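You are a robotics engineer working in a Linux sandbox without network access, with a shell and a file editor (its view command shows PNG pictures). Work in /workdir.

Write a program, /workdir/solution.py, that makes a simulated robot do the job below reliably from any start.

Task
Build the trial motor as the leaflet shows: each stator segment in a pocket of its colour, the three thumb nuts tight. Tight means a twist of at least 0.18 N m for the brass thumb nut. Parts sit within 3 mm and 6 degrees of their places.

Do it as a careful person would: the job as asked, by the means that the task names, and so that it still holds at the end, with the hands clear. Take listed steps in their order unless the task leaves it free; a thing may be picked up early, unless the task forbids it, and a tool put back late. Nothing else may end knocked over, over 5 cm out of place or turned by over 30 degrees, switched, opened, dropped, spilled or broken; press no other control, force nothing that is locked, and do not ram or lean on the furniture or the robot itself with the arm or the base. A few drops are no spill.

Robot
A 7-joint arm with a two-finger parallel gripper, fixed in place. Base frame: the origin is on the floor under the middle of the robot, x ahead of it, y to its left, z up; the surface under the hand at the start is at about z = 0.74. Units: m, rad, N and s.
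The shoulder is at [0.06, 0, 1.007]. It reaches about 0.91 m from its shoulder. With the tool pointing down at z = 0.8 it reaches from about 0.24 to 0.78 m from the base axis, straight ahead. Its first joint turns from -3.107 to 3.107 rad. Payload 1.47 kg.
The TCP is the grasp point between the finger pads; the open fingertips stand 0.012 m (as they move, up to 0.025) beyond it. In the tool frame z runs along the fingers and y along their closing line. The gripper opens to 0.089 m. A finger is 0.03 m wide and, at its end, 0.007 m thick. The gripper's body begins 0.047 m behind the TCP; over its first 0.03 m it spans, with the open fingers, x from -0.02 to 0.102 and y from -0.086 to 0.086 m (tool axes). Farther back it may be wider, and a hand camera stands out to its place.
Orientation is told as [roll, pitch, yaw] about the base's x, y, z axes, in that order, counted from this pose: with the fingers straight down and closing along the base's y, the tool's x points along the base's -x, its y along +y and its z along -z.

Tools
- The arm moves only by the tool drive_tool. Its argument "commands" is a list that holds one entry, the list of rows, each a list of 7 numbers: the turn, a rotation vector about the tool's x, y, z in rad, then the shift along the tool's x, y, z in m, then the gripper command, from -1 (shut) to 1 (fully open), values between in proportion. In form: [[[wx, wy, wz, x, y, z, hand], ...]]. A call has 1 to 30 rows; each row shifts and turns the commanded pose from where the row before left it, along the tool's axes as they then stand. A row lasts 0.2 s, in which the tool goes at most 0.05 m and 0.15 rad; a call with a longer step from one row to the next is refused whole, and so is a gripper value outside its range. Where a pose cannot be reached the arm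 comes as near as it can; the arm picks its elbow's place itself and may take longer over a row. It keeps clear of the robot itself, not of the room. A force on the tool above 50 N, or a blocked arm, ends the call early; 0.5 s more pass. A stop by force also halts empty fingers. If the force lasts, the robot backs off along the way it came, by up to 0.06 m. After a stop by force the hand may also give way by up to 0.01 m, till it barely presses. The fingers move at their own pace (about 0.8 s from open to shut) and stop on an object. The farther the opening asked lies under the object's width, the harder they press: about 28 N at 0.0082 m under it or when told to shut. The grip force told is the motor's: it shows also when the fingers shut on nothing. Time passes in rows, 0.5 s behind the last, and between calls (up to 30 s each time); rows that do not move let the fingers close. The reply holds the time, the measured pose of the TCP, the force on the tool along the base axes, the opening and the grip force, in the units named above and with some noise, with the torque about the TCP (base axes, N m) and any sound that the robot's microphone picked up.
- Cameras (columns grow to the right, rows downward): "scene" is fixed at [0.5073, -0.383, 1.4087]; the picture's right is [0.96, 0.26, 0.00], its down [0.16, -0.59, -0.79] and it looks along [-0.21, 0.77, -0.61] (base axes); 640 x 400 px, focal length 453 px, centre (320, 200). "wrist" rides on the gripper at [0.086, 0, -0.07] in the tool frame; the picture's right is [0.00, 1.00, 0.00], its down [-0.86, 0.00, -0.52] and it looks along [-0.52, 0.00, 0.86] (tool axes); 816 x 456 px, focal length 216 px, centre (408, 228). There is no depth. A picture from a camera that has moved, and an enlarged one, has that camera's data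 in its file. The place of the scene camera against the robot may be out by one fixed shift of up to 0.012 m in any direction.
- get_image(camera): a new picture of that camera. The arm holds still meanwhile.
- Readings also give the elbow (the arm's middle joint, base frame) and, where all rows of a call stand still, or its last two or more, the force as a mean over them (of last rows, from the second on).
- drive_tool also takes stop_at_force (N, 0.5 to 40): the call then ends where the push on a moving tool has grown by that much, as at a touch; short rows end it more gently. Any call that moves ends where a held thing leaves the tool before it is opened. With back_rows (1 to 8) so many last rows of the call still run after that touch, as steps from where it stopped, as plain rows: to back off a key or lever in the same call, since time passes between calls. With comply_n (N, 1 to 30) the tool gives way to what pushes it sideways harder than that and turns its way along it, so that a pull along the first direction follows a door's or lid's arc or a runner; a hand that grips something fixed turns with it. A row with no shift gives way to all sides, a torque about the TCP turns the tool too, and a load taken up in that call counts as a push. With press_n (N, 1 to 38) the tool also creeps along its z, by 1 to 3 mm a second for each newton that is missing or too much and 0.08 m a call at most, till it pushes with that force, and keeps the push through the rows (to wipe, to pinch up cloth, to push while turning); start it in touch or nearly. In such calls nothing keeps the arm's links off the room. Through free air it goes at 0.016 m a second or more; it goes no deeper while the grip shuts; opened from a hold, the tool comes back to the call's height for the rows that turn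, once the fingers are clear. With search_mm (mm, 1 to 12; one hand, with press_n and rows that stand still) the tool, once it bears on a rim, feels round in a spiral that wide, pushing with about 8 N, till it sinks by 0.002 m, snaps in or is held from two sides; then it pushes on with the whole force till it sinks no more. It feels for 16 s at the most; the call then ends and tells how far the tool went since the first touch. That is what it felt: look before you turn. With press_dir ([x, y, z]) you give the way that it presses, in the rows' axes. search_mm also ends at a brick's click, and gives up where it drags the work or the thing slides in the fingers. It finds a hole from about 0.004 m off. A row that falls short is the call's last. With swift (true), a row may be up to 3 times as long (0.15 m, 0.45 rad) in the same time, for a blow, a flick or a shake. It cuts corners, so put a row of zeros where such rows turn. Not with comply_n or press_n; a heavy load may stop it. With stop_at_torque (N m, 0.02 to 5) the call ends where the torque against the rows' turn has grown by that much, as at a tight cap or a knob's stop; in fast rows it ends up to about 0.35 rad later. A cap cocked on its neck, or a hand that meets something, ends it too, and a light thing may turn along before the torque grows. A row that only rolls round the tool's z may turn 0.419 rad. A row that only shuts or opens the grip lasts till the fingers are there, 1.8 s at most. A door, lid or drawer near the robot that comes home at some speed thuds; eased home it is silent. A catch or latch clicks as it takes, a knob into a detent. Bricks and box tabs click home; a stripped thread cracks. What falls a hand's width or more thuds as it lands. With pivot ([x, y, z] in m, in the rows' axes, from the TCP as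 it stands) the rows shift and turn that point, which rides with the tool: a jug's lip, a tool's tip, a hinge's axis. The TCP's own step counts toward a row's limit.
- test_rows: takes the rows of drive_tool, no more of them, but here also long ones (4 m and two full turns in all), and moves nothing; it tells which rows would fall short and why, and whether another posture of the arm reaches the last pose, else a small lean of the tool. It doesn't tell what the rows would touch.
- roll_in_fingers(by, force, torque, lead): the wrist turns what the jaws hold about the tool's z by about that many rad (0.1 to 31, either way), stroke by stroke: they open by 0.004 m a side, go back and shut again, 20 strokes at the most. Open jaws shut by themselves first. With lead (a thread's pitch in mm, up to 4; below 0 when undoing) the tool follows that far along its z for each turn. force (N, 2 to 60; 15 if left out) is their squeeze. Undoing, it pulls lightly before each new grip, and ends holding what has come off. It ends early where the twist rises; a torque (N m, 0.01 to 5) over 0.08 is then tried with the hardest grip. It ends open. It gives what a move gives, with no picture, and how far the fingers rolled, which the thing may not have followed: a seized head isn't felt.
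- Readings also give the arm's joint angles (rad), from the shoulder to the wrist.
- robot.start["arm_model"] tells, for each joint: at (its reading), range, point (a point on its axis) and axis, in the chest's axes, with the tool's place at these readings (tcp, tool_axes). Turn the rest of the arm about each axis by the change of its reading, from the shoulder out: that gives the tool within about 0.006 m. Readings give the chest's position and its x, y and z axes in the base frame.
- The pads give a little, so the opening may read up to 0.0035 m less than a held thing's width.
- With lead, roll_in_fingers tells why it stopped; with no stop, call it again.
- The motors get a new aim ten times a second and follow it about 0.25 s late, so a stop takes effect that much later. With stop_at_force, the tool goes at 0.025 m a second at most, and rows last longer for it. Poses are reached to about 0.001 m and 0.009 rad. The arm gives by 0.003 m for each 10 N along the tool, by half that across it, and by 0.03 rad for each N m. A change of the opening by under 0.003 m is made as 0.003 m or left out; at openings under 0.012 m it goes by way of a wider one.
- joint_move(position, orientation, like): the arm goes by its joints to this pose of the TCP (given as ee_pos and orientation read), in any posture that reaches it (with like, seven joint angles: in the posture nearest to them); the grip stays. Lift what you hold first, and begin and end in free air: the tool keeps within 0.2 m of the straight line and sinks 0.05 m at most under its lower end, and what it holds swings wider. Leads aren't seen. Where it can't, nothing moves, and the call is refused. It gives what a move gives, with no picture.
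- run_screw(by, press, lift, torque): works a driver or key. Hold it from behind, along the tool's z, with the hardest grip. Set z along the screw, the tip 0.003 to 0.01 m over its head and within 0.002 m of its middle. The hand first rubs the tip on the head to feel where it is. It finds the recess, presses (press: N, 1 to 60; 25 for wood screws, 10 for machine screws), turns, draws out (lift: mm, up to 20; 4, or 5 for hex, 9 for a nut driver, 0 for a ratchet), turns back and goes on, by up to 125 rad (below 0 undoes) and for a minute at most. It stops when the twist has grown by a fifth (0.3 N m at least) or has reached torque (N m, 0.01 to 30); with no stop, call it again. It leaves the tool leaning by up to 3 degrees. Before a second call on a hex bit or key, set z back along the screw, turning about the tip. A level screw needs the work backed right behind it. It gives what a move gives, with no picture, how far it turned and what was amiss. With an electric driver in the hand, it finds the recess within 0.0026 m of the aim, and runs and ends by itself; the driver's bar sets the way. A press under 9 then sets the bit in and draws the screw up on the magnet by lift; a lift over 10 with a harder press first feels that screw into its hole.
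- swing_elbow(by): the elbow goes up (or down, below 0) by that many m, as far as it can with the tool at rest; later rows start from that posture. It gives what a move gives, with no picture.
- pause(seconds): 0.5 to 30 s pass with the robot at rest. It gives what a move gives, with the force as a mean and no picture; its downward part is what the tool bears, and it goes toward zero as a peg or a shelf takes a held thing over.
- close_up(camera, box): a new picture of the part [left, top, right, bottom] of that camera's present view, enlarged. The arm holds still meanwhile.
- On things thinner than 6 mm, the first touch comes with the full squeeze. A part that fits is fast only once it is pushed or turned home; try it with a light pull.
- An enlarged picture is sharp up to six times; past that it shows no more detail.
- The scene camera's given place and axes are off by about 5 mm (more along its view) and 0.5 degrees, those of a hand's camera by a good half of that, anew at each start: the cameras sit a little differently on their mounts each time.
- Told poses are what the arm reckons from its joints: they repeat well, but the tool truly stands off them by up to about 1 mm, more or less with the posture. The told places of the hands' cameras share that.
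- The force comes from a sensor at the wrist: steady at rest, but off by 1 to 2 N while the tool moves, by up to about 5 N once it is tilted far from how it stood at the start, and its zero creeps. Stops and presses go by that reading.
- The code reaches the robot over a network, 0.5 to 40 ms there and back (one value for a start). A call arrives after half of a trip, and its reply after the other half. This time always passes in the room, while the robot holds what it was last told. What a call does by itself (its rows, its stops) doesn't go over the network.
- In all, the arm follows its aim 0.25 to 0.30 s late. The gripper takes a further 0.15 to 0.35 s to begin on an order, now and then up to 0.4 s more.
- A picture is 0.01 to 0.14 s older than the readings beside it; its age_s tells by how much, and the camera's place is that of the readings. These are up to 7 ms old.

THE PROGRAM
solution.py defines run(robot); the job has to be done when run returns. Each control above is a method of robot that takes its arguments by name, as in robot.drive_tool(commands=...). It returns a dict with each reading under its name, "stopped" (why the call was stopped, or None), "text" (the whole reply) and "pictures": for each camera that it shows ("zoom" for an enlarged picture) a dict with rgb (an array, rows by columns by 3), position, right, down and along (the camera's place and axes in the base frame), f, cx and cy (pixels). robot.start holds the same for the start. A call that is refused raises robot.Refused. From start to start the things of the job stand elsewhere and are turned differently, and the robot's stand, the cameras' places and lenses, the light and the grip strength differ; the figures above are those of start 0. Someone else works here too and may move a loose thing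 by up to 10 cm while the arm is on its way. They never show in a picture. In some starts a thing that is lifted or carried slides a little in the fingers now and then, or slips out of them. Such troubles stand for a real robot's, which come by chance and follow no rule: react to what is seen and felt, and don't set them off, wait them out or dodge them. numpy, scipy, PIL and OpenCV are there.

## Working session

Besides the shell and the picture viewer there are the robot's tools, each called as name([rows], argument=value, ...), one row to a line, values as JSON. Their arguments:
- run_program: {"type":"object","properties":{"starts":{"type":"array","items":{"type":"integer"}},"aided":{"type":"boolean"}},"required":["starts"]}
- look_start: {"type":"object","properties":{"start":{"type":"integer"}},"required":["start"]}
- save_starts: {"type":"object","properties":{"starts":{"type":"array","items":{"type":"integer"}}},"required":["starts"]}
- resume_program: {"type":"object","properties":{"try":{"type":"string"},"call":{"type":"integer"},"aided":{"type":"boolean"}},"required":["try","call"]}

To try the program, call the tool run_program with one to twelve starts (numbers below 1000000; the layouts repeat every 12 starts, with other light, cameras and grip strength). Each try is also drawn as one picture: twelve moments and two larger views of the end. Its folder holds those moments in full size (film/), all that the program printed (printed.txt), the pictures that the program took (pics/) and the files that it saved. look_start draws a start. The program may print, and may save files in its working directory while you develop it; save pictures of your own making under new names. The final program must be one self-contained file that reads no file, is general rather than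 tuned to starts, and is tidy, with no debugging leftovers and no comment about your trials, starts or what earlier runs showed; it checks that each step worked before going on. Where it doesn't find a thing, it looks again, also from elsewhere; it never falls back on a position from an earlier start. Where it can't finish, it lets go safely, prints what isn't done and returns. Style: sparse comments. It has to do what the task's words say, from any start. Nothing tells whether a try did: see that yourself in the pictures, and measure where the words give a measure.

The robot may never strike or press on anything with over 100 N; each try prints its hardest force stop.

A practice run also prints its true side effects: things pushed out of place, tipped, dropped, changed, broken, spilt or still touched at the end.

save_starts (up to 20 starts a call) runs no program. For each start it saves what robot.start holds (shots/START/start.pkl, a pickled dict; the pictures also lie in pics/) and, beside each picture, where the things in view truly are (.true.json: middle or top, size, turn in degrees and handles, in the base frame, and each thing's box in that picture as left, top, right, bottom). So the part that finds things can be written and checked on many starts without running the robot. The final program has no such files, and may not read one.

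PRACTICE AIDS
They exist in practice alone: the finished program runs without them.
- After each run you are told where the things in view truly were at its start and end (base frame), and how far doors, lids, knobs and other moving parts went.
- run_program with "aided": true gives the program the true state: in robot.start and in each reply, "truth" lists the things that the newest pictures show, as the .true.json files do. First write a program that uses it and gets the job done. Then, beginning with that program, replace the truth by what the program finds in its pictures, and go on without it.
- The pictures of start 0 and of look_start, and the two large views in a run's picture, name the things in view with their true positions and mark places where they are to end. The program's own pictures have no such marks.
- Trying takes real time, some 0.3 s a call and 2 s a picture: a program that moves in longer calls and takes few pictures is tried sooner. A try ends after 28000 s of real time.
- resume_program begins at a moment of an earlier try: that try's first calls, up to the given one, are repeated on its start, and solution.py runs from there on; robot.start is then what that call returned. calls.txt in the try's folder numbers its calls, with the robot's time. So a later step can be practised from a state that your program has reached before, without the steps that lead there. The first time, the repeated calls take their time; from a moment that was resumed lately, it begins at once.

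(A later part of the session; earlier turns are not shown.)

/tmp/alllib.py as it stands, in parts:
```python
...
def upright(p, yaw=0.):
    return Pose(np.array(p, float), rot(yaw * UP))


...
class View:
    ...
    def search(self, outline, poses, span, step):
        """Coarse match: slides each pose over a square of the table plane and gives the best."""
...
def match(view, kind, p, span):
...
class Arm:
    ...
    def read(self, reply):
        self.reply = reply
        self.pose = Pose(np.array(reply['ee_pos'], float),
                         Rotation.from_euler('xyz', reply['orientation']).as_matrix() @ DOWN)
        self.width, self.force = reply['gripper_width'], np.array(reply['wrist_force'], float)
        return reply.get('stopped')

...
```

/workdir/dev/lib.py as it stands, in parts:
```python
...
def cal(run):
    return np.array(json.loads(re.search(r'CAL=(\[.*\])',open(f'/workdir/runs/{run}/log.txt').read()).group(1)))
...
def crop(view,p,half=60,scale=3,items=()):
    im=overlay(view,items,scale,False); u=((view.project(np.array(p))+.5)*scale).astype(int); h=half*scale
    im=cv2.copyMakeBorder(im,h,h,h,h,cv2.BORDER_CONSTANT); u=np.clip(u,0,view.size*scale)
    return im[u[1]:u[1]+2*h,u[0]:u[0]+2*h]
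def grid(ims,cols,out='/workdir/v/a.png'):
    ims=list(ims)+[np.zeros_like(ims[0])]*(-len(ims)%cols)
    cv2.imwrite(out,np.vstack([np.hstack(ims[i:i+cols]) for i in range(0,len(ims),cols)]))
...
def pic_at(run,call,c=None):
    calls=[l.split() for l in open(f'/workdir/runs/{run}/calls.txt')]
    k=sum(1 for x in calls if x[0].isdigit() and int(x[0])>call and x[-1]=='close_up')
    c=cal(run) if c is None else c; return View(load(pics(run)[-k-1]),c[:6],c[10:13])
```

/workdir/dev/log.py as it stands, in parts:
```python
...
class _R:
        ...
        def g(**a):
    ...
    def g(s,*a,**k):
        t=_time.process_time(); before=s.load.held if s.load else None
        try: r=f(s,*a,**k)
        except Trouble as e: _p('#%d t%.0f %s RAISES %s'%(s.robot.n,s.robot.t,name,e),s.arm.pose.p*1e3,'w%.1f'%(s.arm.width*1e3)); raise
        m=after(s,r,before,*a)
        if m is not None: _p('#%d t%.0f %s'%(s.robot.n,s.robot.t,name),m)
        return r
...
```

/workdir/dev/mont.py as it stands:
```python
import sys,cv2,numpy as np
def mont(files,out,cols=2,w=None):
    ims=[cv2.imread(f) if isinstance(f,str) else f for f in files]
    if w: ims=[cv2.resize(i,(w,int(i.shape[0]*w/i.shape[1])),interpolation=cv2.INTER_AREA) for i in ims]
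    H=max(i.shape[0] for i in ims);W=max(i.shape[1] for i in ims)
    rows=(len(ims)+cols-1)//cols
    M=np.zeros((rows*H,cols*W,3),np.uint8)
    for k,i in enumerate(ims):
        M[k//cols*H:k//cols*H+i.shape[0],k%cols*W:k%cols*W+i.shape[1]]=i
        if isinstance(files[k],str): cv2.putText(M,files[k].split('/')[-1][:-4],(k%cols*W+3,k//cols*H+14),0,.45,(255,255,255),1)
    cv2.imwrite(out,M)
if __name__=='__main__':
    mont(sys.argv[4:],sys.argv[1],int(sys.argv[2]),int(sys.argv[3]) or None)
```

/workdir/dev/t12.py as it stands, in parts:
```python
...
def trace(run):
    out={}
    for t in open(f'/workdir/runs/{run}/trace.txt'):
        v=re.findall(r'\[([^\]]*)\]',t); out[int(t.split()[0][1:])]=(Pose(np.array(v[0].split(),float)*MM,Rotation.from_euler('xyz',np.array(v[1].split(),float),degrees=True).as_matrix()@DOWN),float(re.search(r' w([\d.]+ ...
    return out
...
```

View /workdir/runs/033_start41/film.png

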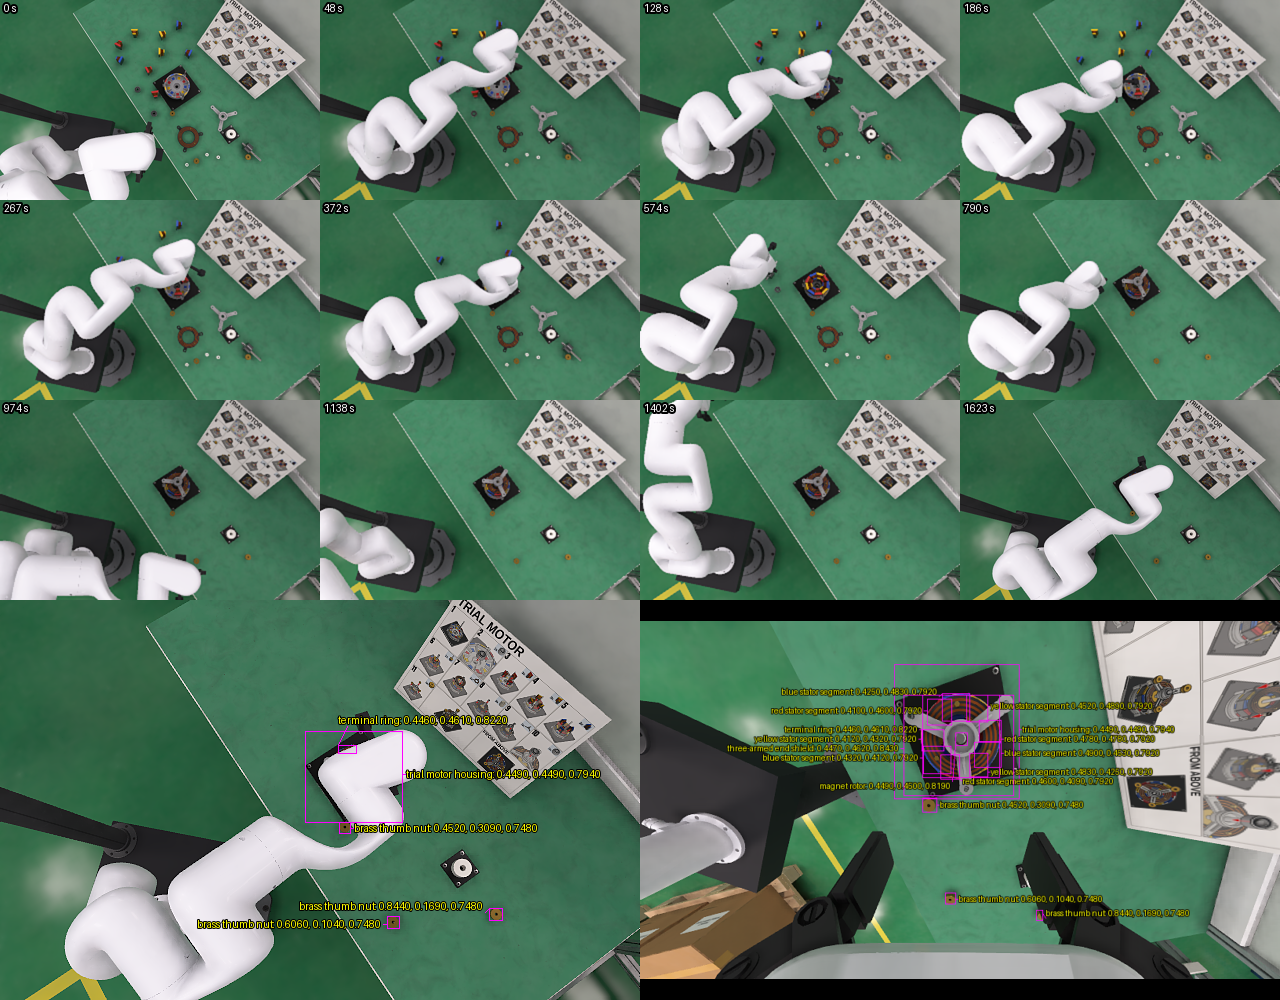

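```bash
cd /workdir; awk -F'[# ]' '$2>=448 && $2<=552' runs/033_start41/trace.txt | cut -c1-190 | sed 's/ q .*stopped/ stopped/; s/ q [-0-9. ]*$//' | head -110
```

```text
#449 796.0 drive 2 [449.5 448.7 921.5] [ -0.1  -0.3 -60.2] F [ 0.2 -1.  -0.9] T [16.  4. -1.] w31.2 g28
#450 797.0 drive 2 [449.2 447.7 920.6] [  0.    0.2 -60.2] F [ 0.1 -0.8 -0.7] T [14.  0. -1.] w31.2 g29
#451 799.6 drive 17 [449.9 448.8 905.4] [  0.3   0.3 -59.7] F [-0.4 -1.3  0.2] T [15.  0. -1.] w31.2 g28 stopped in row 10: the force on the tool chang
#452 800.3 drive 1 [449.2 447.7 905.1] [  0.6   0.4 -59.7] F [ 0.  -0.2  3.7] T [10. -2. -1.] w31.2 g29
#453 801.1 drive 1 [448.4 448.7 903.3] [  0.7   0.5 -59.6] F [-1.7 -0.2  7.2] T [11.  0. -3.] w31.7 g28
#454 801.9 drive 1 [448.2 449.  902.7] [  1.    0.7 -59.6] F [-1.8  0.7 10.9] T [11.  4. -6.] w31.7 g28
#455 802.7 drive 1 [448.5 449.1 901.4] [  1.2   0.7 -59.6] F [-2.4  0.8 14.3] T [ 7.  7. -7.] w31.2 g28
#456 803.4 drive 1 [448.  449.5 901.1] [  1.4   0.9 -59.6] F [-2.9  1.1 18.4] T [10. 11. -7.] w31.2 g28
#457 804.2 drive 1 [447.9 449.6 898.7] [  1.3   0.9 -59.8] F [-3.5  1.7 20.3] T [ 9.  4. -2.] w31.2 g28
#458 805.0 drive 1 [447.8 449.9 898.3] [  1.7   1.  -59.9] F [-3.3  2.6 24.3] T [ 7. -2. -2.] w31.2 g28
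#459 805.8 drive 1 [447.9 449.9 893.9] [  1.7   1.1 -59.8] F [-3.3  2.3 24.8] T [23.  1. -1.] w31.2 g28
#460 806.5 drive 1 [447.6 449.8 893. ] [  2.    1.2 -59.8] F [-2.8  3.5 27.4] T [20.  4. -1.] w30.7 g27
#461 807.3 drive 1 [447.  449.2 888.7] [  1.9   1.1 -59.8] F [-3.6  3.  27.3] T [16.  0. -1.] w30.7 g28
#462 808.1 drive 1 [447.  449.6 884.3] [  1.9   1.2 -59.7] F [-3.9  2.7 27.3] T [17.  7. -1.] w30.7 g28
#463 808.9 drive 1 [446.6 449.6 883.4] [  1.9   1.2 -59.7] F [-3.2  3.1 27.1] T [19.  7. -1.] w30.7 g28
#464 810.0 drive 3 [447.9 449.6 883.4] [  0.5   0.8 -59.9] F [-0.4  2.1 -1.1] T [40. -5.  0.] w30.7 g28
#465 811.2 drive 1 [448.8 446.9 882.8] [  0.3   0.3 -59.9] F [ 0.2 -0.9 -0.3] T [15.  4. -2.] w42.1 g0
#466 812.8 drive 5 [449.7 446.9 953.7] [  0.2   0.3 -59.9] F [ 0.1 -0.6 -0.4] T [10.  1. -2.] w42.1 g0
#467 814.0 drive 1 [449.7 446.8 953.7] [  0.2   0.3 -59.9] F [-0.1 -0.6 -0.4] T [11. -3. -1.] w14.8 g0
#468 815.9 drive 6 [448.5 448.1 925.3] [ -0.2   0.  -60. ] F [ 0.2 -0.7 -0.8] T [13.  5. -1.] w14.8 g0
#469 816.9 drive 2 [449.5 448.1 925.1] [ -0.2   0.  -60. ] F [ 0.  -0.6 -0.4] T [10. -1. -1.] w14.8 g0
#470 819.6 drive 18 [450.  448.6 906. ] [ -0.2   0.  -59.9] F [-0.2 -1.   0.4] T [15. -1.  0.] w14.8 g0 stopped in row 11: the force on the tool change
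#471 820.4 drive 1 [449.6 448.2 905.8] [  0.4   0.1 -59.9] F [0.1 0.  4.7] T [12. -3. -1.] w15.1 g1
#472 821.2 drive 1 [449.5 448.2 905.7] [  0.6   0.2 -60. ] F [ 0.3 -0.8  9.5] T [-2.  5. -2.] w15.1 g1
#473 822.0 drive 1 [449.9 447.7 904.8] [  0.7   0.2 -59.9] F [-0.4 -2.  13.3] T [ 3.  9. -1.] w15.1 g1
#474 822.7 drive 1 [449.8 447.3 904.5] [  1.    0.2 -60. ] F [ 0.7 -1.8 17.8] T [ 4.  2. -1.] w15.1 g1
#475 823.5 drive 1 [449.8 447.2 904.4] [  1.1   0.2 -60. ] F [-0.2 -2.9 22.4] T [-3. 11.  0.] w15.1 g0
#476 824.3 drive 1 [449.6 447.1 904.5] [  1.3   0.3 -60. ] F [-0.7 -2.9 27.2] T [-12.  15.   0.] w15.6 g1
#477 825.1 drive 1 [449.4 447.  904.4] [  1.5   0.4 -60. ] F [-1.1 -3.  31.8] T [-14.  17.   0.] w16.1 g2
#478 826.6 drive 1 [448.4 446.5 903.7] [  1.2   0.3 -60. ] F [-3.6 -5.1 34.9] T [-16.  18.   1.] w16.1 g2
#479 828.3 drive 3 [448.8 447.3 904.1] [  0.2  -0.2 -60.1] F [-0.5 -2.   2. ] T [10. -9. -3.] w14.8 g0
#480 829.3 drive 2 [448.4 447.3 908.1] [  0.2  -0.1 -60. ] F [-0.1 -0.9 -0.5] T [15. -2. -2.] w14.8 g0
#481 830.6 drive 11 [448.7 447.4 904.1] [  0.2  -0.1 -60. ] F [-0.5 -1.   0.3] T [12. -4. -2.] w14.8 g0 stopped in row 4: the force on the tool changed
#482 832.0 drive 4 [448.8 447.  964.4] [  0.    0.1 -60. ] F [-0.2 -0.7 -0.1] T [12. -3. -2.] w14.8 g0
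#483 832.8 drive 1 [448.7 447.  964. ] [ -0.1   0.1 -60. ] F [ 0.  -0.8 -0.1] T [13.  1. -2.] w14.8 g0
#484 834.8 drive 7 [449.1 447.9 925.3] [  0.1  -0.1 -60. ] F [-0.3 -0.9 -0.4] T [14. -6. -2.] w14.8 g0
#485 837.7 drive 18 [449.6 448.4 904. ] [  0.1  -0.2 -60. ] F [-0.4 -1.4  0.6] T [18. -5. -2.] w14.8 g0 stopped in row 12: the force on the tool change
#486 838.5 drive 1 [449.5 448.3 904. ] [  0.5  -0.1 -60. ] F [-0.3 -0.8  4.5] T [13. -3. -2.] w14.8 g0
#487 839.3 drive 1 [449.5 448.3 903.9] [  0.6  -0.1 -60. ] F [-0.5 -1.8  9.3] T [ 3.  0. -1.] w14.8 g0
#488 840.0 drive 1 [449.1 448.1 903.9] [  0.8   0.  -60. ] F [-0.5 -1.6 14.2] T [-2.  6. -2.] w15.1 g1
#489 840.8 drive 1 [448.8 447.7 903.9] [  1.    0.1 -60. ] F [-1.6 -1.9 19.5] T [-1.  9. -2.] w15.1 g1
#490 841.6 drive 1 [448.5 447.5 903.8] [  1.2   0.1 -60. ] F [-1.6 -1.8 24.4] T [-4. 15. -2.] w15.6 g2
#491 842.4 drive 1 [448.5 447.5 903.8] [  1.3   0.1 -60. ] F [-3.2 -3.6 29.8] T [-15.  18.  -2.] w15.6 g2
#492 843.1 drive 1 [448.4 447.5 903.7] [  1.6   0.2 -60. ] F [-3.7 -4.2 34.7] T [-16.  23.  -1.] w15.6 g2
#493 844.8 drive 1 [447.8 446.8 903.2] [  1.5   0.5 -59.7] F [-5.  -3.6 37.6] T [-22.  22.   1.] w16.4 g3
#494 845.9 drive 1 [448.5 447.  903.2] [  1.7   0.3 -59.7] F [-0.9 -0.6  2.4] T [-2.  8. -1.] w12.0 g3 stopped in row 1: the held thing left the tool; 
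#495 846.6 drive 1 [449.3 448.3 903.4] [  0.3  -0.4 -60.2] F [ 0.6 -1.1  3.1] T [ 8. -3.  0.] w14.8 g0
#496 847.6 drive 2 [449.2 448.1 907.1] [  0.2  -0.3 -60.2] F [ 0.2 -0.4 -0.1] T [ 7.  3. -2.] w14.8 g0
#497 849.0 drive 11 [449.8 448.4 903.4] [  0.3  -0.3 -60.2] F [-0.6 -0.6  0.6] T [11. -9. -1.] w14.8 g0 stopped in row 4: the force on the tool changed
#498 850.6 drive 5 [449.1 448.  963.8] [  0.3  -0.3 -60.2] F [-0.2 -0.8 -0.3] T [13. -4. -1.] w14.8 g0
#499 851.4 drive 1 [449.3 447.8 963.5] [  0.3  -0.3 -60.2] F [ 0.  -0.4 -0.2] T [ 8. -1. -2.] w14.8 g0
#500 853.4 drive 7 [448.1 447.4 925.7] [ -0.1   0.3 -59.7] F [-0.1 -0.8 -0.3] T [12. -2. -2.] w14.8 g0
#501 854.4 drive 2 [450. 448. 925.] [ -0.2  -0.1 -60.2] F [ 0.  -0.8 -0.3] T [13.  0. -2.] w14.8 g0
#502 855.4 drive 2 [449.  447.8 925.5] [  0.1   0.  -59.9] F [-0.5 -0.5 -0.1] T [10. -9. -2.] w14.8 g0
#503 858.3 drive 18 [449.6 448.6 903.5] [  0.    0.  -59.9] F [-0.1 -0.4  0.5] T [ 8. -3. -2.] w14.8 g0 stopped in row 12: the force on the tool change
#504 859.1 drive 1 [449.3 448.4 903.4] [  0.4   0.1 -59.9] F [-0.7 -0.6  4.2] T [  9. -12.  -1.] w14.8 g0
#505 859.9 drive 1 [449.1 448.3 903.3] [  0.8   0.2 -59.9] F [ 0.  -0.2  8.6] T [15. -9. -2.] w14.8 g0
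#506 860.7 drive 1 [449.2 448.4 903.2] [  0.8   0.1 -59.9] F [-1.4 -1.6 14.5] T [-2. -2. -1.] w14.8 g0
#507 861.4 drive 1 [448.6 448.3 903.2] [  1.    0.2 -59.9] F [-1.4 -1.4 19.4] T [-3.  1. -2.] w14.8 g0
#508 862.2 drive 1 [448.3 448.1 903.2] [  1.3   0.3 -59.9] F [-1.9 -1.9 24.2] T [-8.  6. -3.] w15.1 g1
#509 863.0 drive 1 [448.2 448.  903.2] [  1.4   0.3 -59.9] F [-3.1 -2.1 29.2] T [-19.  14.  -3.] w15.1 g1
#510 863.8 drive 1 [448.1 447.8 903. ] [  1.6   0.4 -59.8] F [-3.4 -2.5 34. ] T [-20.  17.   0.] w15.6 g2
#511 864.5 drive 1 [448.2 447.8 902.6] [  1.6   0.4 -59.8] F [-4.5 -3.9 38.3] T [-25.  20.   0.] w16.1 g2
#512 866.1 drive 1 [447.5 447.2 902.4] [  1.8   0.4 -59.7] F [-4.6 -3.4 43.4] T [-28.  20.   0.] w12.5 g5
#513 868.0 drive 4 [448.4 447.8 902.7] [  0.3   0.2 -59.7] F [-0.3 -1.2  0.6] T [14. -1. -1.] w14.8 g0
#514 869.0 drive 2 [448.6 447.4 907.2] [  0.3   0.2 -59.7] F [ 0.1 -0.8 -0.5] T [14.  2. -3.] w14.8 g0
#515 870.4 drive 11 [448.9 447.8 902.4] [  0.4   0.2 -59.8] F [ 0.4 -0.8  0.4] T [10.  2. -1.] w14.8 g0 stopped in row 4: the force on the tool changed
#516 871.7 drive 4 [448.6 448.1 962.6] [  0.2  -0.2 -59.7] F [-0.2 -0.7 -0.4] T [11. -4. -2.] w14.8 g0
#517 872.5 drive 1 [448.6 448.2 962.5] [  0.2  -0.2 -59.7] F [-0.4 -0.8 -0.5] T [13. -7. -1.] w14.8 g0
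#518 874.5 drive 7 [449.  447.6 925. ] [ -0.1   0.4 -60.3] F [ 0.  -1.  -0.1] T [16.  1. -1.] w14.8 g0
#519 877.5 drive 18 [449.5 447.9 902.7] [ -0.1   0.4 -60.3] F [ 0.1 -0.2  0.5] T [ 6. -1. -1.] w14.8 g0 stopped in row 12: the force on the tool change
#520 878.3 drive 1 [449.4 448.  902.6] [  0.4   0.1 -60.3] F [-0.6 -0.9  4.9] T [14. -6.  1.] w14.8 g0
#521 879.1 drive 1 [449.5 448.1 902.5] [  0.6   0.1 -60.3] F [ 0.3 -1.3  9.7] T [ 1.  3. -1.] w14.8 g0
#522 879.9 drive 1 [449.5 448.1 902.5] [  0.6   0.1 -60.3] F [-1.3 -2.1 15.3] T [-6.  9. -1.] w14.8 g0
#523 880.6 drive 1 [449.1 447.8 902.4] [  0.9   0.2 -60.3] F [-1.3 -2.  19.6] T [-2.  7. -2.] w14.8 g0
#524 881.4 drive 1 [448.7 447.6 902.3] [  1.2   0.3 -60.3] F [-1.5 -2.3 24.6] T [-3.  9. -1.] w15.1 g1
#525 882.2 drive 1 [448.6 447.6 902.2] [  1.2   0.2 -60.3] F [-2.8 -3.6 30.3] T [-20.  17.   0.] w15.6 g2
#526 883.0 drive 1 [448.3 447.3 902.1] [  1.5   0.4 -60.2] F [-3.6 -2.8 34.6] T [-21.  17.   1.] w15.6 g2
#527 884.8 drive 1 [447.9 447.1 901.7] [  1.2   0.4 -60.3] F [-3.7 -4.1 39.1] T [-26.  23.   7.] w12.5 g8
#528 886.4 drive 1 [447.8 446.8 901. ] [  1.6   0.7 -60.4] F [-3.7 -3.1 40.5] T [-14.   5.   4.] w15.6 g0
#529 887.7 drive 1 [447.3 446.5 900.6] [  1.9   0.6 -60.3] F [-4.  -4.  44.2] T [-28.  12.   0.] w14.0 g4
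#530 889.2 drive 4 [448.7 447.6 900.7] [ -0.1   0.1 -60.4] F [-0.2 -1.2  1.1] T [16. -7. -1.] w15.1 g0 stopped in row 4: the held thing left the tool; 
#531 890.1 drive 2 [449.3 447.2 905.4] [ -0.1   0.1 -60.4] F [-0.3 -1.2  0. ] T [19. -6. -2.] w15.6 g0
#532 891.5 drive 10 [449.4 447.5 900.8] [ -0.1   0.1 -60.4] F [ 0.  -1.   0.5] T [13.  0. -2.] w15.6 g0 stopped in row 4: the force on the tool changed
#533 893.1 drive 5 [449.  448.1 960.6] [ -0.1   0.1 -60.4] F [ 0.5 -0.7  0.4] T [11.  6. -2.] w15.6 g0
#534 896.5 drive 9 [486.4 415.5 939.7] [ -0.1   0.1 -40.7] F [ 0.  -0.4  0. ] T [ 6.  0. -2.] w88.9 g0
#536 903.2 drive 30 [410.9 481.5 939.5] [  0.1   0.  139.2] F [ 0.1 -0.7 -0.2] T [12.  1. -2.] w88.9 g0
#537 904.0 drive 1 [410.9 481.4 939.5] [  0.1   0.  139.3] F [ 0.1 -0.8 -0.2] T [12.  0. -2.] w88.9 g0
#539 910.5 drive 29 [481.6 385.6 955.1] [  0.   11.5 -62.1] F [ 0.2 -0.7 -0.6] T [13.  2. -3.] w88.9 g0
#541 913.2 drive 7 [535.  413.5 955.3] [  0.   11.5 -62.1] F [ 0.1 -0.3 -0.5] T [ 8.  2. -2.] w88.9 g0
#543 917.9 drive 16 [446.6 447.5 930.4] [   0.1    0.2 -120.1] F [ 0.1 -0.7  0. ] T [12.  1. -2.] w53.6 g0
#544 918.9 drive 2 [446.  447.6 909. ] [   0.1    0.2 -120.1] F [ 0.2 -0.6  0.1] T [10.  1. -2.] w53.6 g0
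#545 919.8 drive 2 [446.9 447.8 907.7] [   0.1    0.2 -120.1] F [-0.2 -0.6  0.1] T [ 9. -4. -2.] w53.6 g0
#546 920.8 drive 2 [447.5 447.1 908.8] [  -0.3   -0.1 -119.6] F [ 0.2 -0.1 -0.2] T [ 3.  2. -2.] w53.6 g0
#547 921.9 drive 2 [446.1 447.2 909.1] [   0.4   -0.1 -120.1] F [ 0.1 -0.5 -0.1] T [ 9.  0. -2.] w53.6 g0
#548 924.1 drive 8 [445.8 447.1 890.1] [   0.4   -0.2 -120.1] F [ 0.2 -0.8  0.2] T [13.  2. -1.] w53.6 g0
#549 925.5 drive 1 [445.8 447.4 890.5] [   0.3   -0.1 -120. ] F [-0.9  0.3  1. ] T [18.  1. -1.] w31.2 g28
#550 926.9 drive 4 [446.8 447.  908.5] [   0.4   -0.1 -120.1] F [ 0.6 -0.6 -0.8] T [ 9.  9. -2.] w31.2 g29
#551 928.7 drive 12 [524.  382.7 898.8] [   0.    -0.4 -136.9] F [ 0.3 -0.6 -0.1] T [12.  4. -2.] w0.0 g22 stopped in row 7: the held thing left the to
#552 929.9 drive 3 [524.  382.4 929.5] [   0.    -0.4 -136.9] F [ 0.1 -0.8  0. ] T [12.  1. -3.] w0.0 g22
```

```bash
cd /workdir/dev; cat > /tmp/t.py <<'E'
from lib import *
run='033_start41'; c=cal(run); print(c)
H=c[6:9]
ims=[]
for call in (435,448,535,538,540,542):
    v=pic_at(run,call); p=H+[0,0,.125]
    it=[(bearing_outline,upright(H+[0,0,.104]),'')] if call>500 else []
    ims.append(crop(v,p,75,3,()))
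grid(ims,3)
E
PYTHONPATH=. python3 /tmp/t.py; grep -h -A12 "^#.* ---- bearing" ../runs/033_start4[26]/log.txt ../runs/033_start39/log.txt | grep -E "foot|push|press" 
```

```text
#50 t119 foot 28.2 F[-0.2 -0.2 -0.5]
#51 t119 push left -0.6 w31.3
#67 t137 push left 2.4 w0.0
#70 t141 press proud -1.4
#445 t800 foot 131.6 F[ 0.2 -0.1  0.2]
#455 t807 push left -0.4 w30.9
#471 t826 push left 3.1 w15.0
#474 t830 press proud -1.2
#46 t114 foot 26.0 F[-2.  -2.2  5.9]
#47 t115 push left -1.0 w31.2
#63 t134 push left 4.1 w0.0
#66 t138 press proud 0.2
#638 t1198 foot 129.4 F[-0.1 -0.4 -1.9]
#649 t1207 push left -0.7 w30.8
#665 t1229 push left 3.9 w14.8
#668 t1234 press proud 0.2
#54 t120 foot 27.7 F[0.6 0.4 0.3]
#59 t124 push left -1.7 w31.6
#73 t141 push left 3.9 w0.0
#76 t145 press proud 0.1
#377 t655 foot 129.1 F[0.5 0.4 0.1]
#386 t662 push left -1.0 w32.1
#399 t680 push left 4.3 w15.1
#402 t683 press proud 0.2Traceback (most recent call last):
  File "/tmp/t.py", line 1, in <module>
    from lib import *
  File "/workdir/dev/lib.py", line 4, in <module>
    exec(compile(SRC,'/tmp/alllib.py','exec'))
    ~~~~^^^^^^^^^^^^^^^^^^^^^^^^^^^^^^^^^^^^^^
  File "/tmp/alllib.py", line 6, in <module>
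    import cv2
ModuleNotFoundError: No module named 'cv2'
```

View /workdir/v/a.png

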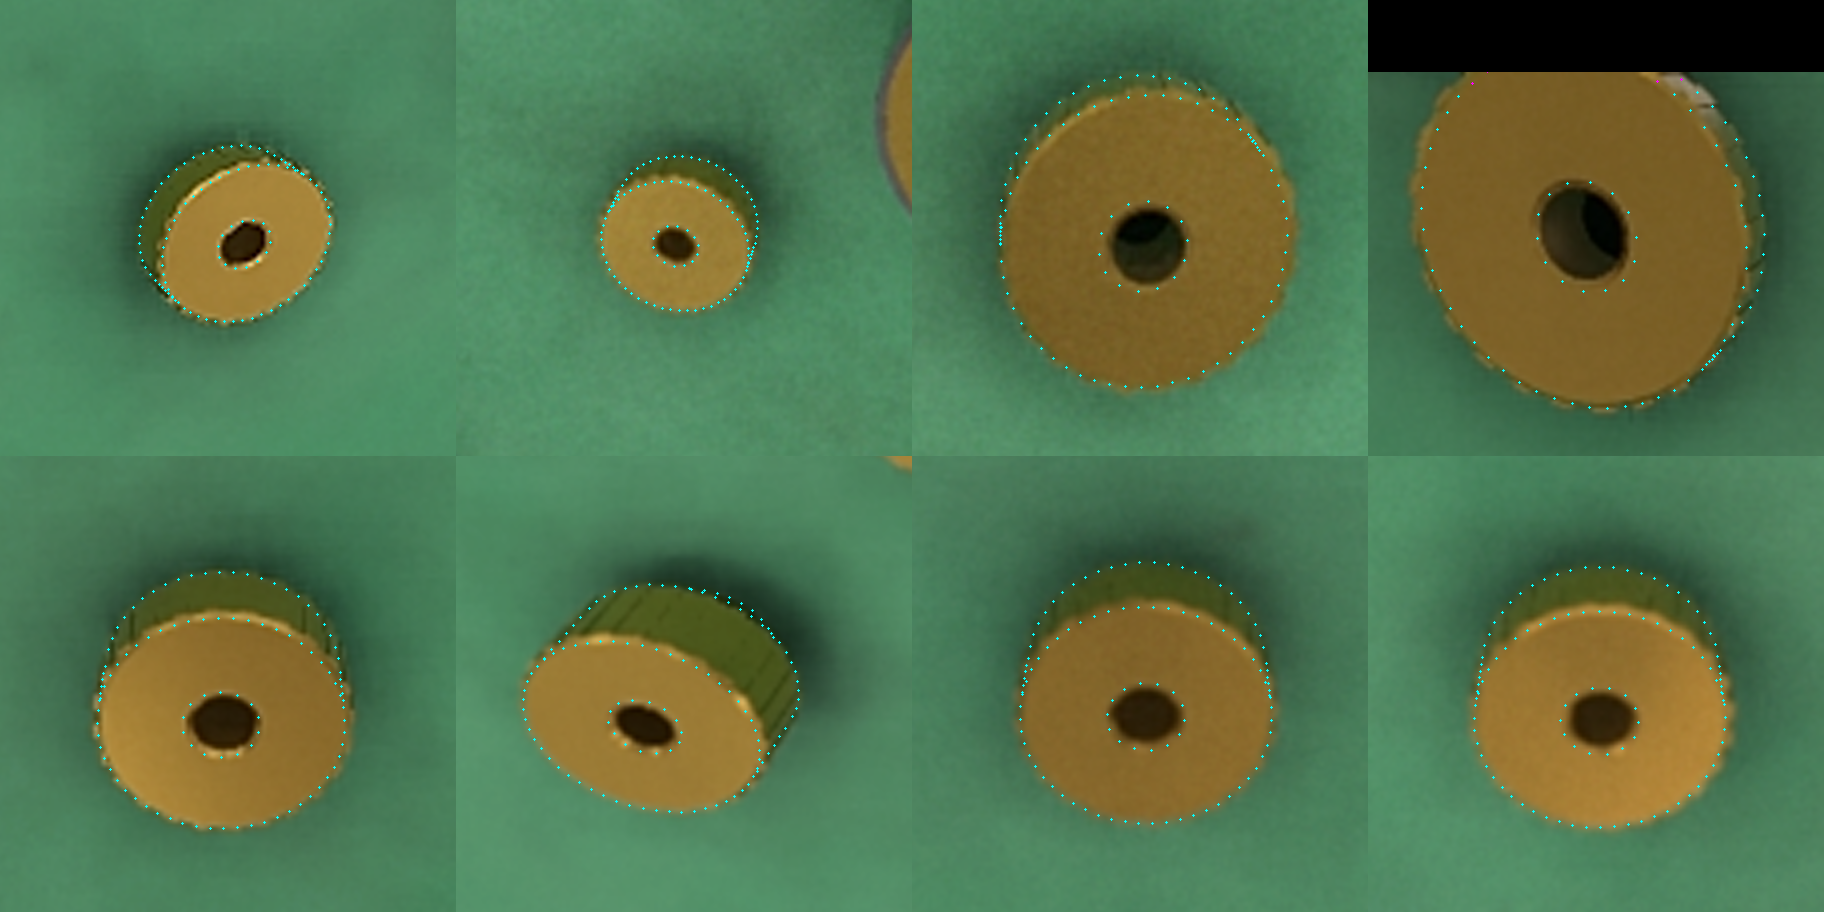

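```bash
cd /workdir/dev; echo $PYTHONPATH; which -a python3 python; PYTHONPATH=.:$PYTHONPATH python3 /tmp/t.py
```

```text
/bin/python3
/bin/python
[ 0.    0.    0.    0.01  0.01 -0.01  0.45  0.45  0.74  0.09  1.15  1.09  1.06]
```

View /workdir/v/a.png

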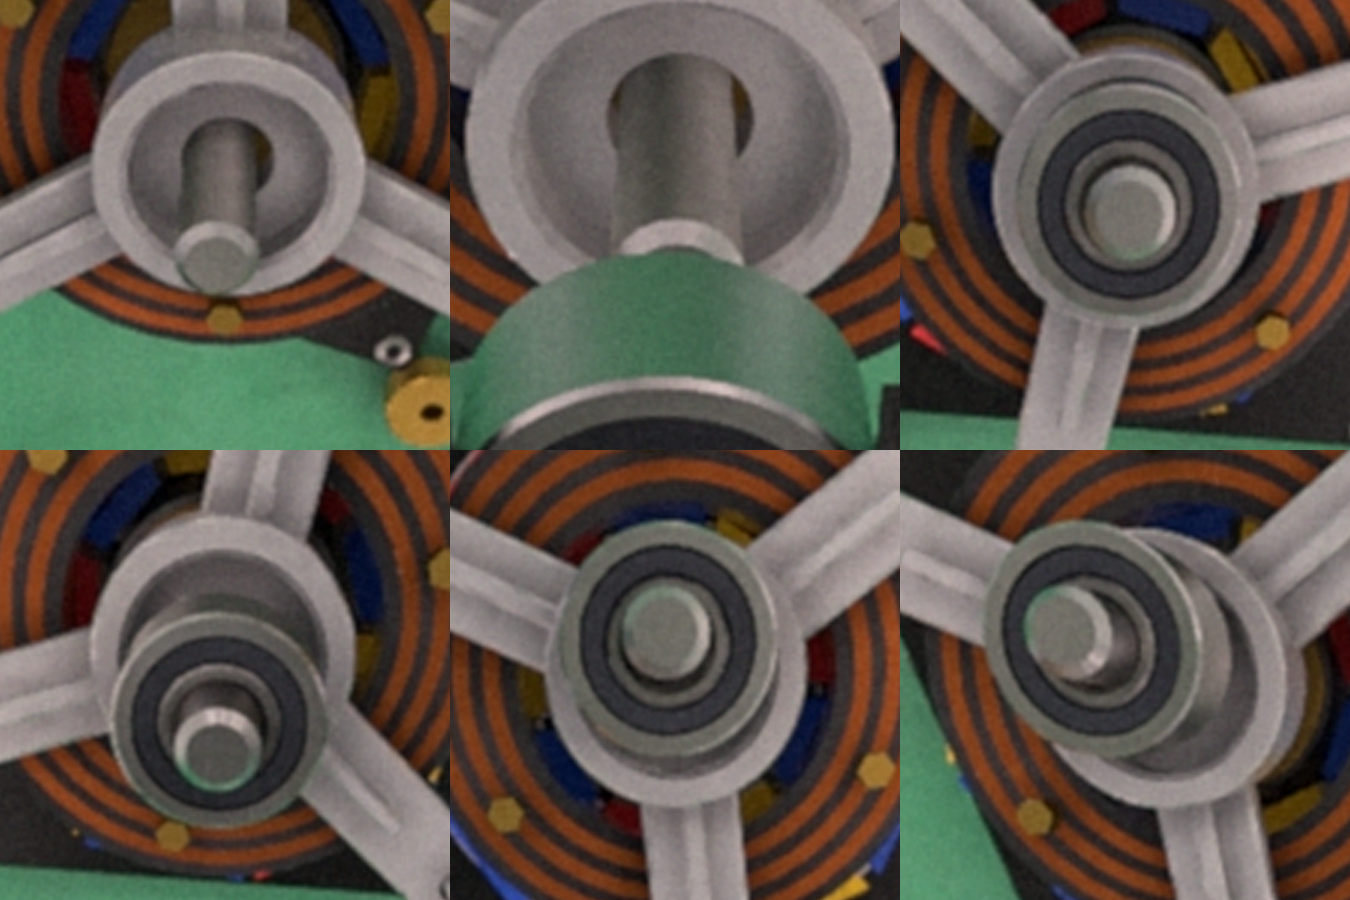

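```bash
cd /workdir; cat > dev/t22.py <<'E'
import re,glob,sys
for d in sorted(glob.glob('/workdir/runs/0[23]*_start*')):
    try: log=open(d+'/log.txt').read(); tr=open(d+'/trace.txt').read()
    except: continue
    T={}
    for l in tr.split('\n'):
        m=re.match(r'#(\d+) \S+ \S+ \d+ \[(.*?)\] \[(.*?)\] F \[(.*?)\] T \[(.*?)\] w(\S+) g(\S+)',l)
        if m: T[int(m[1])]=([float(x) for x in m[2].split()],[float(x) for x in m[4].split()],float(m[6]),float(m[7]))
    for blk in re.split(r'#\d+ ---- ',log):
        if not blk.startswith('bearing'): continue
        f=re.findall(r'#(\d+) t\d+ foot (\S+)',blk); p=re.findall(r'#(\d+) t\d+ push left',blk); pr=re.findall(r'proud (\S+)',blk)
        if not f or not p: continue
        second=float(f[-1][1])>100
        if second!=(sys.argv[1]=='2'): continue
        a=int(f[-1][0]); 
        print(d.split('/')[-1],'foot',f[-1][1],'g%.0f'%T[a][3],' '.join('%.0f:%.0f'%(T[a][0][2]-T[i][0][2],T[i][1][2]-T[a-1][1][2]) for i in range(a+1,int(p[0])) if i in T and T[i][1][2]>10),'|',' '.join('%.1f:%.0f'%(T[a][0][2]-T[i][0][2],T[i][1][2]) for i in range(int(p[0])+1,int(p[1]) if len(p)>1 else 0) if i in T and T[i][1][2]>17),'proud',pr)
E
python3 dev/t22.py 2; echo; python3 dev/t22.py 1
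```

```text
022_start1 foot 133.0 g28 2:14 5:18 11:18 15:19 22:19 28:18 29:19 | -2.0:24 3.7:26 9.2:26 15.3:25 21.3:25 22.6:31 22.7:37 22.8:41 22.8:43 22.9:43 proud ['-0.0']
023_start0 foot 130.5 g28 0:14 4:18 10:16 11:24 15:23 16:29 16:29 18:29 19:28 21:28 27:22 | 1.3:24 4.3:27 9.1:27 15.6:27 18.8:32 18.9:39 18.9:44 proud ['-0.2']
023_start11 foot 129.1 g28 0:12 2:18 6:19 11:20 17:20 23:21 26:21 | 18.1:19 18.2:27 19.1:33 18.6:40 18.6:42 18.6:44 proud ['0.2']
023_start3 foot 132.3 g28 1:15 4:18 8:18 15:17 20:19 26:19 28:19 | -1.8:21 3.5:23 6.0:27 6.3:36 6.4:42 6.5:43 proud ['14.9', '-0.8']
023_start5 foot 128.8 g28 0:11 3:14 9:14 15:14 20:15 25:15 | 18.3:21 18.5:28 18.5:34 18.5:40 18.5:42 18.5:43 proud ['0.1']
023_start8 foot 129.7 g28 1:14 5:16 8:20 13:20 15:27 18:25 21:26 24:26 26:26 | 6.9:17 7.3:25 12.4:26 17.6:26 18.6:34 18.8:43 19.0:42 18.5:46 proud ['0.4']
026_start0 foot 131.8 g28 0:11 2:14 3:18 6:19 10:19 10:23 11:29 12:28 14:28 15:28 16:28 18:29 19:28 20:28 22:28 | 6.9:21 6.9:28 9.9:27 13.8:27 17.7:27 19.9:31 20.1:37 20.6:43 20.2:44 proud ['-0.0']
029_start1 foot 130.9 g28 0:13 2:15 4:18 7:18 11:18 15:19 18:19 22:19 | -4.0:18 -3.9:23 -1.7:25 2.6:24 6.7:25 10.8:25 14.6:25 18.4:25 20.1:29 20.2:35 proud ['0.4']
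029_start11 foot 133.1 g28 2:13 4:16 6:18 9:18 14:18 18:19 21:19 25:18 | -0.1:18 2.8:18 6.8:19 10.7:19 14.5:19 18.3:19 22.4:19 22.5:26 22.5:30 22.6:35 proud ['-0.0']
029_start7 foot 131.5 g27 0:11 1:14 3:18 7:16 7:21 12:21 18:18 18:25 20:27 22:27 | 0.6:22 0.7:27 3.8:27 7.9:27 12.4:26 16.4:26 20.1:26 20.2:33 20.2:36 proud ['-0.4']
031_start14 foot 131.7 g28 2:12 4:16 7:16 11:16 15:16 19:16 22:16 24:15 | 20.6:20 20.6:25 20.6:31 20.7:36 proud ['0.1']
031_start16 foot 131.1 g28 2:14 4:17 6:18 9:18 13:18 17:19 21:19 24:19 | -1.3:17 0.3:20 3.6:20 7.0:20 11.6:20 14.3:20 18.9:19 20.3:24 20.4:31 20.5:33 20.5:34 proud ['0.4']
031_start21 foot 131.1 g29 1:10 2:14 4:18 7:18 10:18 15:19 18:20 22:19 24:19 | -2.7:18 -0.8:21 3.1:21 6.8:21 10.7:21 14.4:21 18.6:21 20.4:24 20.5:32 20.5:33 20.5:36 proud ['0.3']
031_start22 foot 133.0 g28 2:14 4:17 6:19 10:19 14:19 15:22 19:22 24:22 24:22 | 11.4:18 13.3:21 16.8:21 20.8:21 25.0:21 26.2:25 26.8:31 26.2:33 26.2:35 proud ['0.2']
032_start16 foot 132.9 g28 2:15 4:17 6:18 10:18 15:16 17:20 21:19 25:19 | 10.3:20 14.5:19 18.1:19 21.3:20 21.4:26 21.5:32 21.9:33 21.2:35 proud ['0.3']
033_start39 foot 129.1 g28 3:12 6:13 11:13 14:13 19:13 21:13 | 18.5:18 18.5:23 18.6:30 18.7:35 proud ['0.2']
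033_start41 foot 131.9 g28 3:12 4:15 4:19 7:21 7:25 12:26 12:28 17:28 21:28 22:28 | 0.9:18 1.0:22 0.9:27 1.0:32 1.7:35 proud ['17.7', '17.0', '16.0', '14.4']
033_start42 foot 131.6 g27 2:14 4:17 7:18 12:16 13:20 17:20 22:20 | 11.0:19 14.4:19 17.7:19 20.1:21 20.2:27 20.3:33 20.3:34 proud ['-1.2']
033_start46 foot 129.4 g27 0:13 3:14 5:17 8:17 12:18 16:18 20:18 21:18 | 18.9:22 19.0:28 19.0:33 19.1:34 proud ['0.2']

023_start0 foot 27.0 g27 1:14 2:18 4:17 | -3.0:19 -1.2:26 -1.2:32 -1.2:38 -1.2:44 proud ['-0.4']
023_start11 foot 26.7 g28 2:13 3:16 6:15 | -1.3:22 -1.3:30 -1.3:36 -1.3:43 proud ['-0.1']
023_start3 foot 27.9 g28 2:16 6:12 | -0.8:22 -0.5:29 -0.5:36 -0.5:41 -0.5:44 proud ['-0.7']
023_start5 foot 26.3 g28 1:12 2:16 | -1.8:20 -1.8:26 -1.8:33 -1.8:40 -1.8:43 -1.8:44 proud ['-0.1']
023_start6 foot 25.7 g28 1:11 2:14 4:14 | -1.4:22 -1.4:29 -1.4:36 -1.4:42 -1.6:43 -1.6:45 proud ['-0.1']
023_start8 foot 26.6 g28 1:14 2:18 4:17 | -2.3:19 -0.6:25 -0.6:33 -0.5:40 -0.5:45 proud ['-0.1']
029_start1 foot 26.8 g27  | -3.1:21 -1.1:22 -1.1:29 -1.0:36 -1.0:42 -1.0:43 proud ['0.3']
029_start11 foot 22.4 g28  | -4.9:18 -4.9:24 -4.9:29 -4.9:35 -5.1:41 -5.2:42 -5.2:44 proud ['0.1']
029_start6 foot 26.0 g28  | -2.1:23 -2.1:30 -2.1:35 -2.1:41 -2.1:41 -2.1:44 proud ['-0.0']
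029_start7 foot 28.0 g28 0:12 | 0.6:20 0.6:24 0.6:32 0.6:37 0.6:43 proud ['-0.6']
031_start14 foot 22.0 g28  | -6.0:21 -6.0:26 -6.1:32 -6.0:39 -6.0:43 proud ['0.3']
031_start16 foot 27.7 g28  | -0.5:24 -0.5:30 -0.5:35 -0.5:42 -0.5:42 -0.5:43 proud ['0.4']
031_start21 foot 22.3 g28  | -5.8:21 -5.8:26 -5.8:34 -5.8:38 -5.8:43 proud ['0.4']
031_start22 foot 28.0 g28  | -2.0:19 -1.6:24 -0.3:26 -0.2:32 -0.2:38 -0.2:41 -0.2:44 proud ['0.1']
032_start16 foot 27.7 g27  | -0.3:18 -0.3:23 -0.2:29 -0.2:35 -0.2:41 -0.2:44 proud ['0.2']
032_start3 foot 22.4 g28  | -5.1:21 -5.1:27 -5.1:32 -5.1:40 -5.1:43 proud ['-0.1']
033_start39 foot 27.7 g28  | 0.0:19 0.0:25 0.0:31 0.0:38 0.0:44 proud ['0.1']
033_start41 foot 23.7 g28  | -1.3:19 -1.3:23 -1.3:28 -1.3:31 -1.3:38 -1.3:42 -1.0:43 proud ['-1.4']
033_start42 foot 28.2 g28  | 0.2:17 0.3:21 0.3:25 0.3:30 0.3:34 0.3:38 0.3:42 0.3:45 proud ['-1.4']
033_start46 foot 26.0 g28  | -2.1:22 -2.1:27 -2.0:33 -2.0:38 -2.0:42 -2.1:44 proud ['0.2']
```

```bash
cd /workdir; cat > dev/t23.py <<'E'
import re,glob,sys,json,numpy as np
np.set_printoptions(precision=1,suppress=True)
for d in sorted(glob.glob('/workdir/runs/0[23]*_start*')):
    try: log=open(d+'/log.txt').read(); tr=open(d+'/trace.txt').read()
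    except: continue
    m=re.search(r'CAL=(\[.*\])',log)
    if not m: continue
    H=np.array(json.loads(m[1])[6:9])*1e3
    T={}
    for l in tr.split('\n'):
        m=re.match(r'#(\d+) \S+ \S+ \d+ \[(.*?)\] \[(.*?)\] F \[(.*?)\] T \[(.*?)\] w(\S+) g(\S+)',l)
        if m: T[int(m[1])]=[np.array([float(x) for x in m[k].split()]) for k in (2,3,4,5)]+[float(m[6])]
    for blk in re.split(r'#\d+ ---- ',log):
        if not blk.startswith('bearing'): continue
        f=re.findall(r'#(\d+) t\d+ foot (\S+)',blk); p=[int(x) for x in re.findall(r'#(\d+) t\d+ push left',blk)]; pr=re.findall(r'proud (\S+)',blk)
        if not f or len(p)<2 or float(f[-1][1])<100: continue
        az=np.arctan2(H[1],H[0]-60); out=np.array([np.cos(az),np.sin(az)]); side=np.array([-out[1],out[0]])
        for a,b,nm in [(int(f[-1][0]),p[0],'grip')]+[(p[i],p[i+1],'press') for i in range(len(p)-1)][:2]:
            I=[i for i in range(a+1,b) if i in T]
            ld=[i for i in I if T[i][2][2]>11]
            fr=[i for i in range(ld[0]-8,ld[0]) if i in T and abs(T[i][2][2])<1.5][-3:]
            F0=np.mean([T[i][2] for i in fr],0); T0=np.mean([T[i][3] for i in fr],0)
            if nm=='press': ld=[i for i in ld if T[i][0][2]>H[2]+147.5]
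            if not ld: continue
            F=np.mean([T[i][2] for i in ld],0)-F0; M=(np.mean([T[i][3] for i in ld],0)-T0)*10
            M=M-np.cross([0,0,-25],F); e=np.array([-M[1],M[0]])/F[2]
            pos=np.mean([T[i][0] for i in ld],0)-H; o=np.mean([T[i][1] for i in ld],0)
            print(d.split('/')[-1],nm,'Fz %.0f lat'%F[2],np.array([F[:2]@out,F[:2]@side]),'offs',np.array([e@out,e@side]),'pos',np.array([pos[:2]@out,pos[:2]@side]),'tilt',np.array([o[:2]@side,o[:2]@out]),'yaw-az %.0f'%((o[2]-np.degrees(az)+180)%360-180),pr if nm=='press' else '')
E
python3 dev/t23.py
```

```text
023_start0 grip Fz 24 lat [-0.3  0.5] offs [ 1.2 -0.2] pos [ 0.6 -0.1] tilt [0.5 1.8] yaw-az -166 
023_start0 press Fz 24 lat [-1.2 -0.4] offs [-0.  -1.2] pos [ 0.3 -0.1] tilt [0.4 0.8] yaw-az 179 ['-0.2']
023_start11 grip Fz 18 lat [1.3 0.5] offs [-0.8 -2.8] pos [0.3 0.7] tilt [ 0.8 -0.9] yaw-az 100 
023_start11 press Fz 16 lat [-2.5 -0.9] offs [-2.4 -0.3] pos [-0.  -0.6] tilt [ 0.4 -0.3] yaw-az 100 ['0.2']
023_start3 grip Fz 18 lat [1.2 0.1] offs [-0.8  0.7] pos [1.  0.8] tilt [ 0.9 -0.6] yaw-az 109 
023_start3 press Fz 30 lat [-1.8  0.9] offs [-2.8  1.2] pos [0.4 0.6] tilt [ 1.6 -0.3] yaw-az 109 ['14.9', '-0.8']
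023_start3 press Fz 21 lat [-1.6  1.1] offs [-0.3 -0.9] pos [0.6 0.4] tilt [ 0.9 -0.4] yaw-az 110 ['14.9', '-0.8']
023_start5 grip Fz 15 lat [ 0.8 -0.1] offs [0.4 0.6] pos [-0.8  0.9] tilt [-0.8  0.8] yaw-az -94 
023_start8 grip Fz 23 lat [ 0.4 -0.4] offs [ 0.1 -0.1] pos [ 0.4 -0.4] tilt [0.9 0.2] yaw-az 177 
023_start8 press Fz 22 lat [-2.8 -0.1] offs [-2.5 -1.3] pos [0.2 0.1] tilt [0.9 0.7] yaw-az 177 ['0.4']
029_start1 grip Fz 17 lat [ 0.3 -0.6] offs [-0.6 -1. ] pos [0.5 0.3] tilt [1.1 0.8] yaw-az -152 
029_start1 press Fz 22 lat [-1.9 -0.8] offs [-0.6  0.9] pos [-0.3  0. ] tilt [0.9 0.4] yaw-az -167 ['0.4']
029_start11 grip Fz 17 lat [1.5 0.7] offs [ 0.2 -3.9] pos [-0.2  1.1] tilt [ 1.2 -0.7] yaw-az 100 
029_start11 press Fz 19 lat [ 0.5 -0.2] offs [ 0.5 -1. ] pos [-0.2  0.2] tilt [ 0.9 -0.5] yaw-az 101 ['-0.0']
029_start7 grip Fz 20 lat [-0.2  0.6] offs [-2.1 -1.5] pos [-0.7  0. ] tilt [ 1.1 -0.6] yaw-az 100 
029_start7 press Fz 23 lat [-1.8  0.4] offs [-1.8  2.1] pos [-0.5  0.1] tilt [ 0.6 -0.6] yaw-az 86 ['-0.4']
031_start14 grip Fz 16 lat [ 0.7 -1.5] offs [-0.1 -0.6] pos [-0.  -1.4] tilt [-0.3  1.6] yaw-az -102 
031_start16 grip Fz 18 lat [-0.1 -0.8] offs [1.3 1.6] pos [ 0.  -0.5] tilt [0.6 0.8] yaw-az -174 
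031_start16 press Fz 18 lat [-0.7 -1. ] offs [-0.3 -1. ] pos [-0.1 -0.4] tilt [0.8 0.2] yaw-az 171 ['0.4']
031_start21 grip Fz 18 lat [-1.   0.5] offs [-4.4 -0.9] pos [-0.3 -0.1] tilt [-0.3  0.9] yaw-az -98 
031_start21 press Fz 19 lat [-1.8  0.4] offs [-0.8  1.6] pos [-0.3  0.1] tilt [-0.1  1. ] yaw-az -113 ['0.3']
031_start22 grip Fz nan lat [nan nan] offs [nan nan] pos [1.  1.2] tilt [-0.4  1.3] yaw-az -109 
031_start22 press Fz 20 lat [-1.3 -1.6] offs [ 0.1 -2.6] pos [-0.   0.3] tilt [-1.   1.2] yaw-az -109 ['0.2']
032_start16 grip Fz 18 lat [ 0.1 -0.1] offs [ 0.1 -0.6] pos [ 0.3 -0.2] tilt [0.8 0.5] yaw-az -174 
032_start16 press Fz 17 lat [-0.8  0.3] offs [-1.5  1.1] pos [0.2 0.1] tilt [0.5 0.8] yaw-az -174 ['0.3']
033_start39 grip Fz 12 lat [1.1 0.2] offs [ 0.3 -0.8] pos [0.  0.1] tilt [ 0.8 -0.1] yaw-az 110 
033_start39 press Fz 11 lat [-2.2 -0.4] offs [0.3 1.2] pos [1.1 0.1] tilt [0.4 0.1] yaw-az 125 ['0.2']
033_start41 grip Fz 24 lat [0.4 4.6] offs [-1.5 -4.1] pos [0.3 2.3] tilt [-0.6  1.9] yaw-az -109 
033_start41 press Fz 25 lat [-2.2 -0.8] offs [-6.4 -0.9] pos [-0.4 -0.7] tilt [-0.7  0.9] yaw-az -109 ['17.7', '17.0', '16.0', '14.4']
033_start41 press Fz 27 lat [-2.9  0.6] offs [-9.  -1.4] pos [-0.7  0.2] tilt [-0.8  0.9] yaw-az -109 ['17.7', '17.0', '16.0', '14.4']
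033_start42 grip Fz 17 lat [-0.7  0.8] offs [ 1.1 -0.6] pos [-0.1  1. ] tilt [1.1 0.2] yaw-az 126 
033_start42 press Fz 16 lat [-2.2  0.1] offs [-1.3  1.2] pos [0.1 0.2] tilt [0.9 0.1] yaw-az 35 ['-1.2']
033_start46 grip Fz 17 lat [ 1.1 -0. ] offs [0.9 0.9] pos [ 0.4 -0.5] tilt [ 0.9 -1.1] yaw-az 86 
033_start46 press Fz 16 lat [-1.5  0.2] offs [-0.2  1.4] pos [ 0.2 -0.2] tilt [ 0.5 -0.4] yaw-az 101 ['0.2']
numpy/_core/fromnumeric.py:3860: RuntimeWarning: Mean of empty slice.
  return _methods._mean(a, axis=axis, dtype=dtype,
numpy/_core/_methods.py:144: RuntimeWarning: invalid value encountered in scalar divide
  ret = ret.dtype.type(ret / rcount)
```

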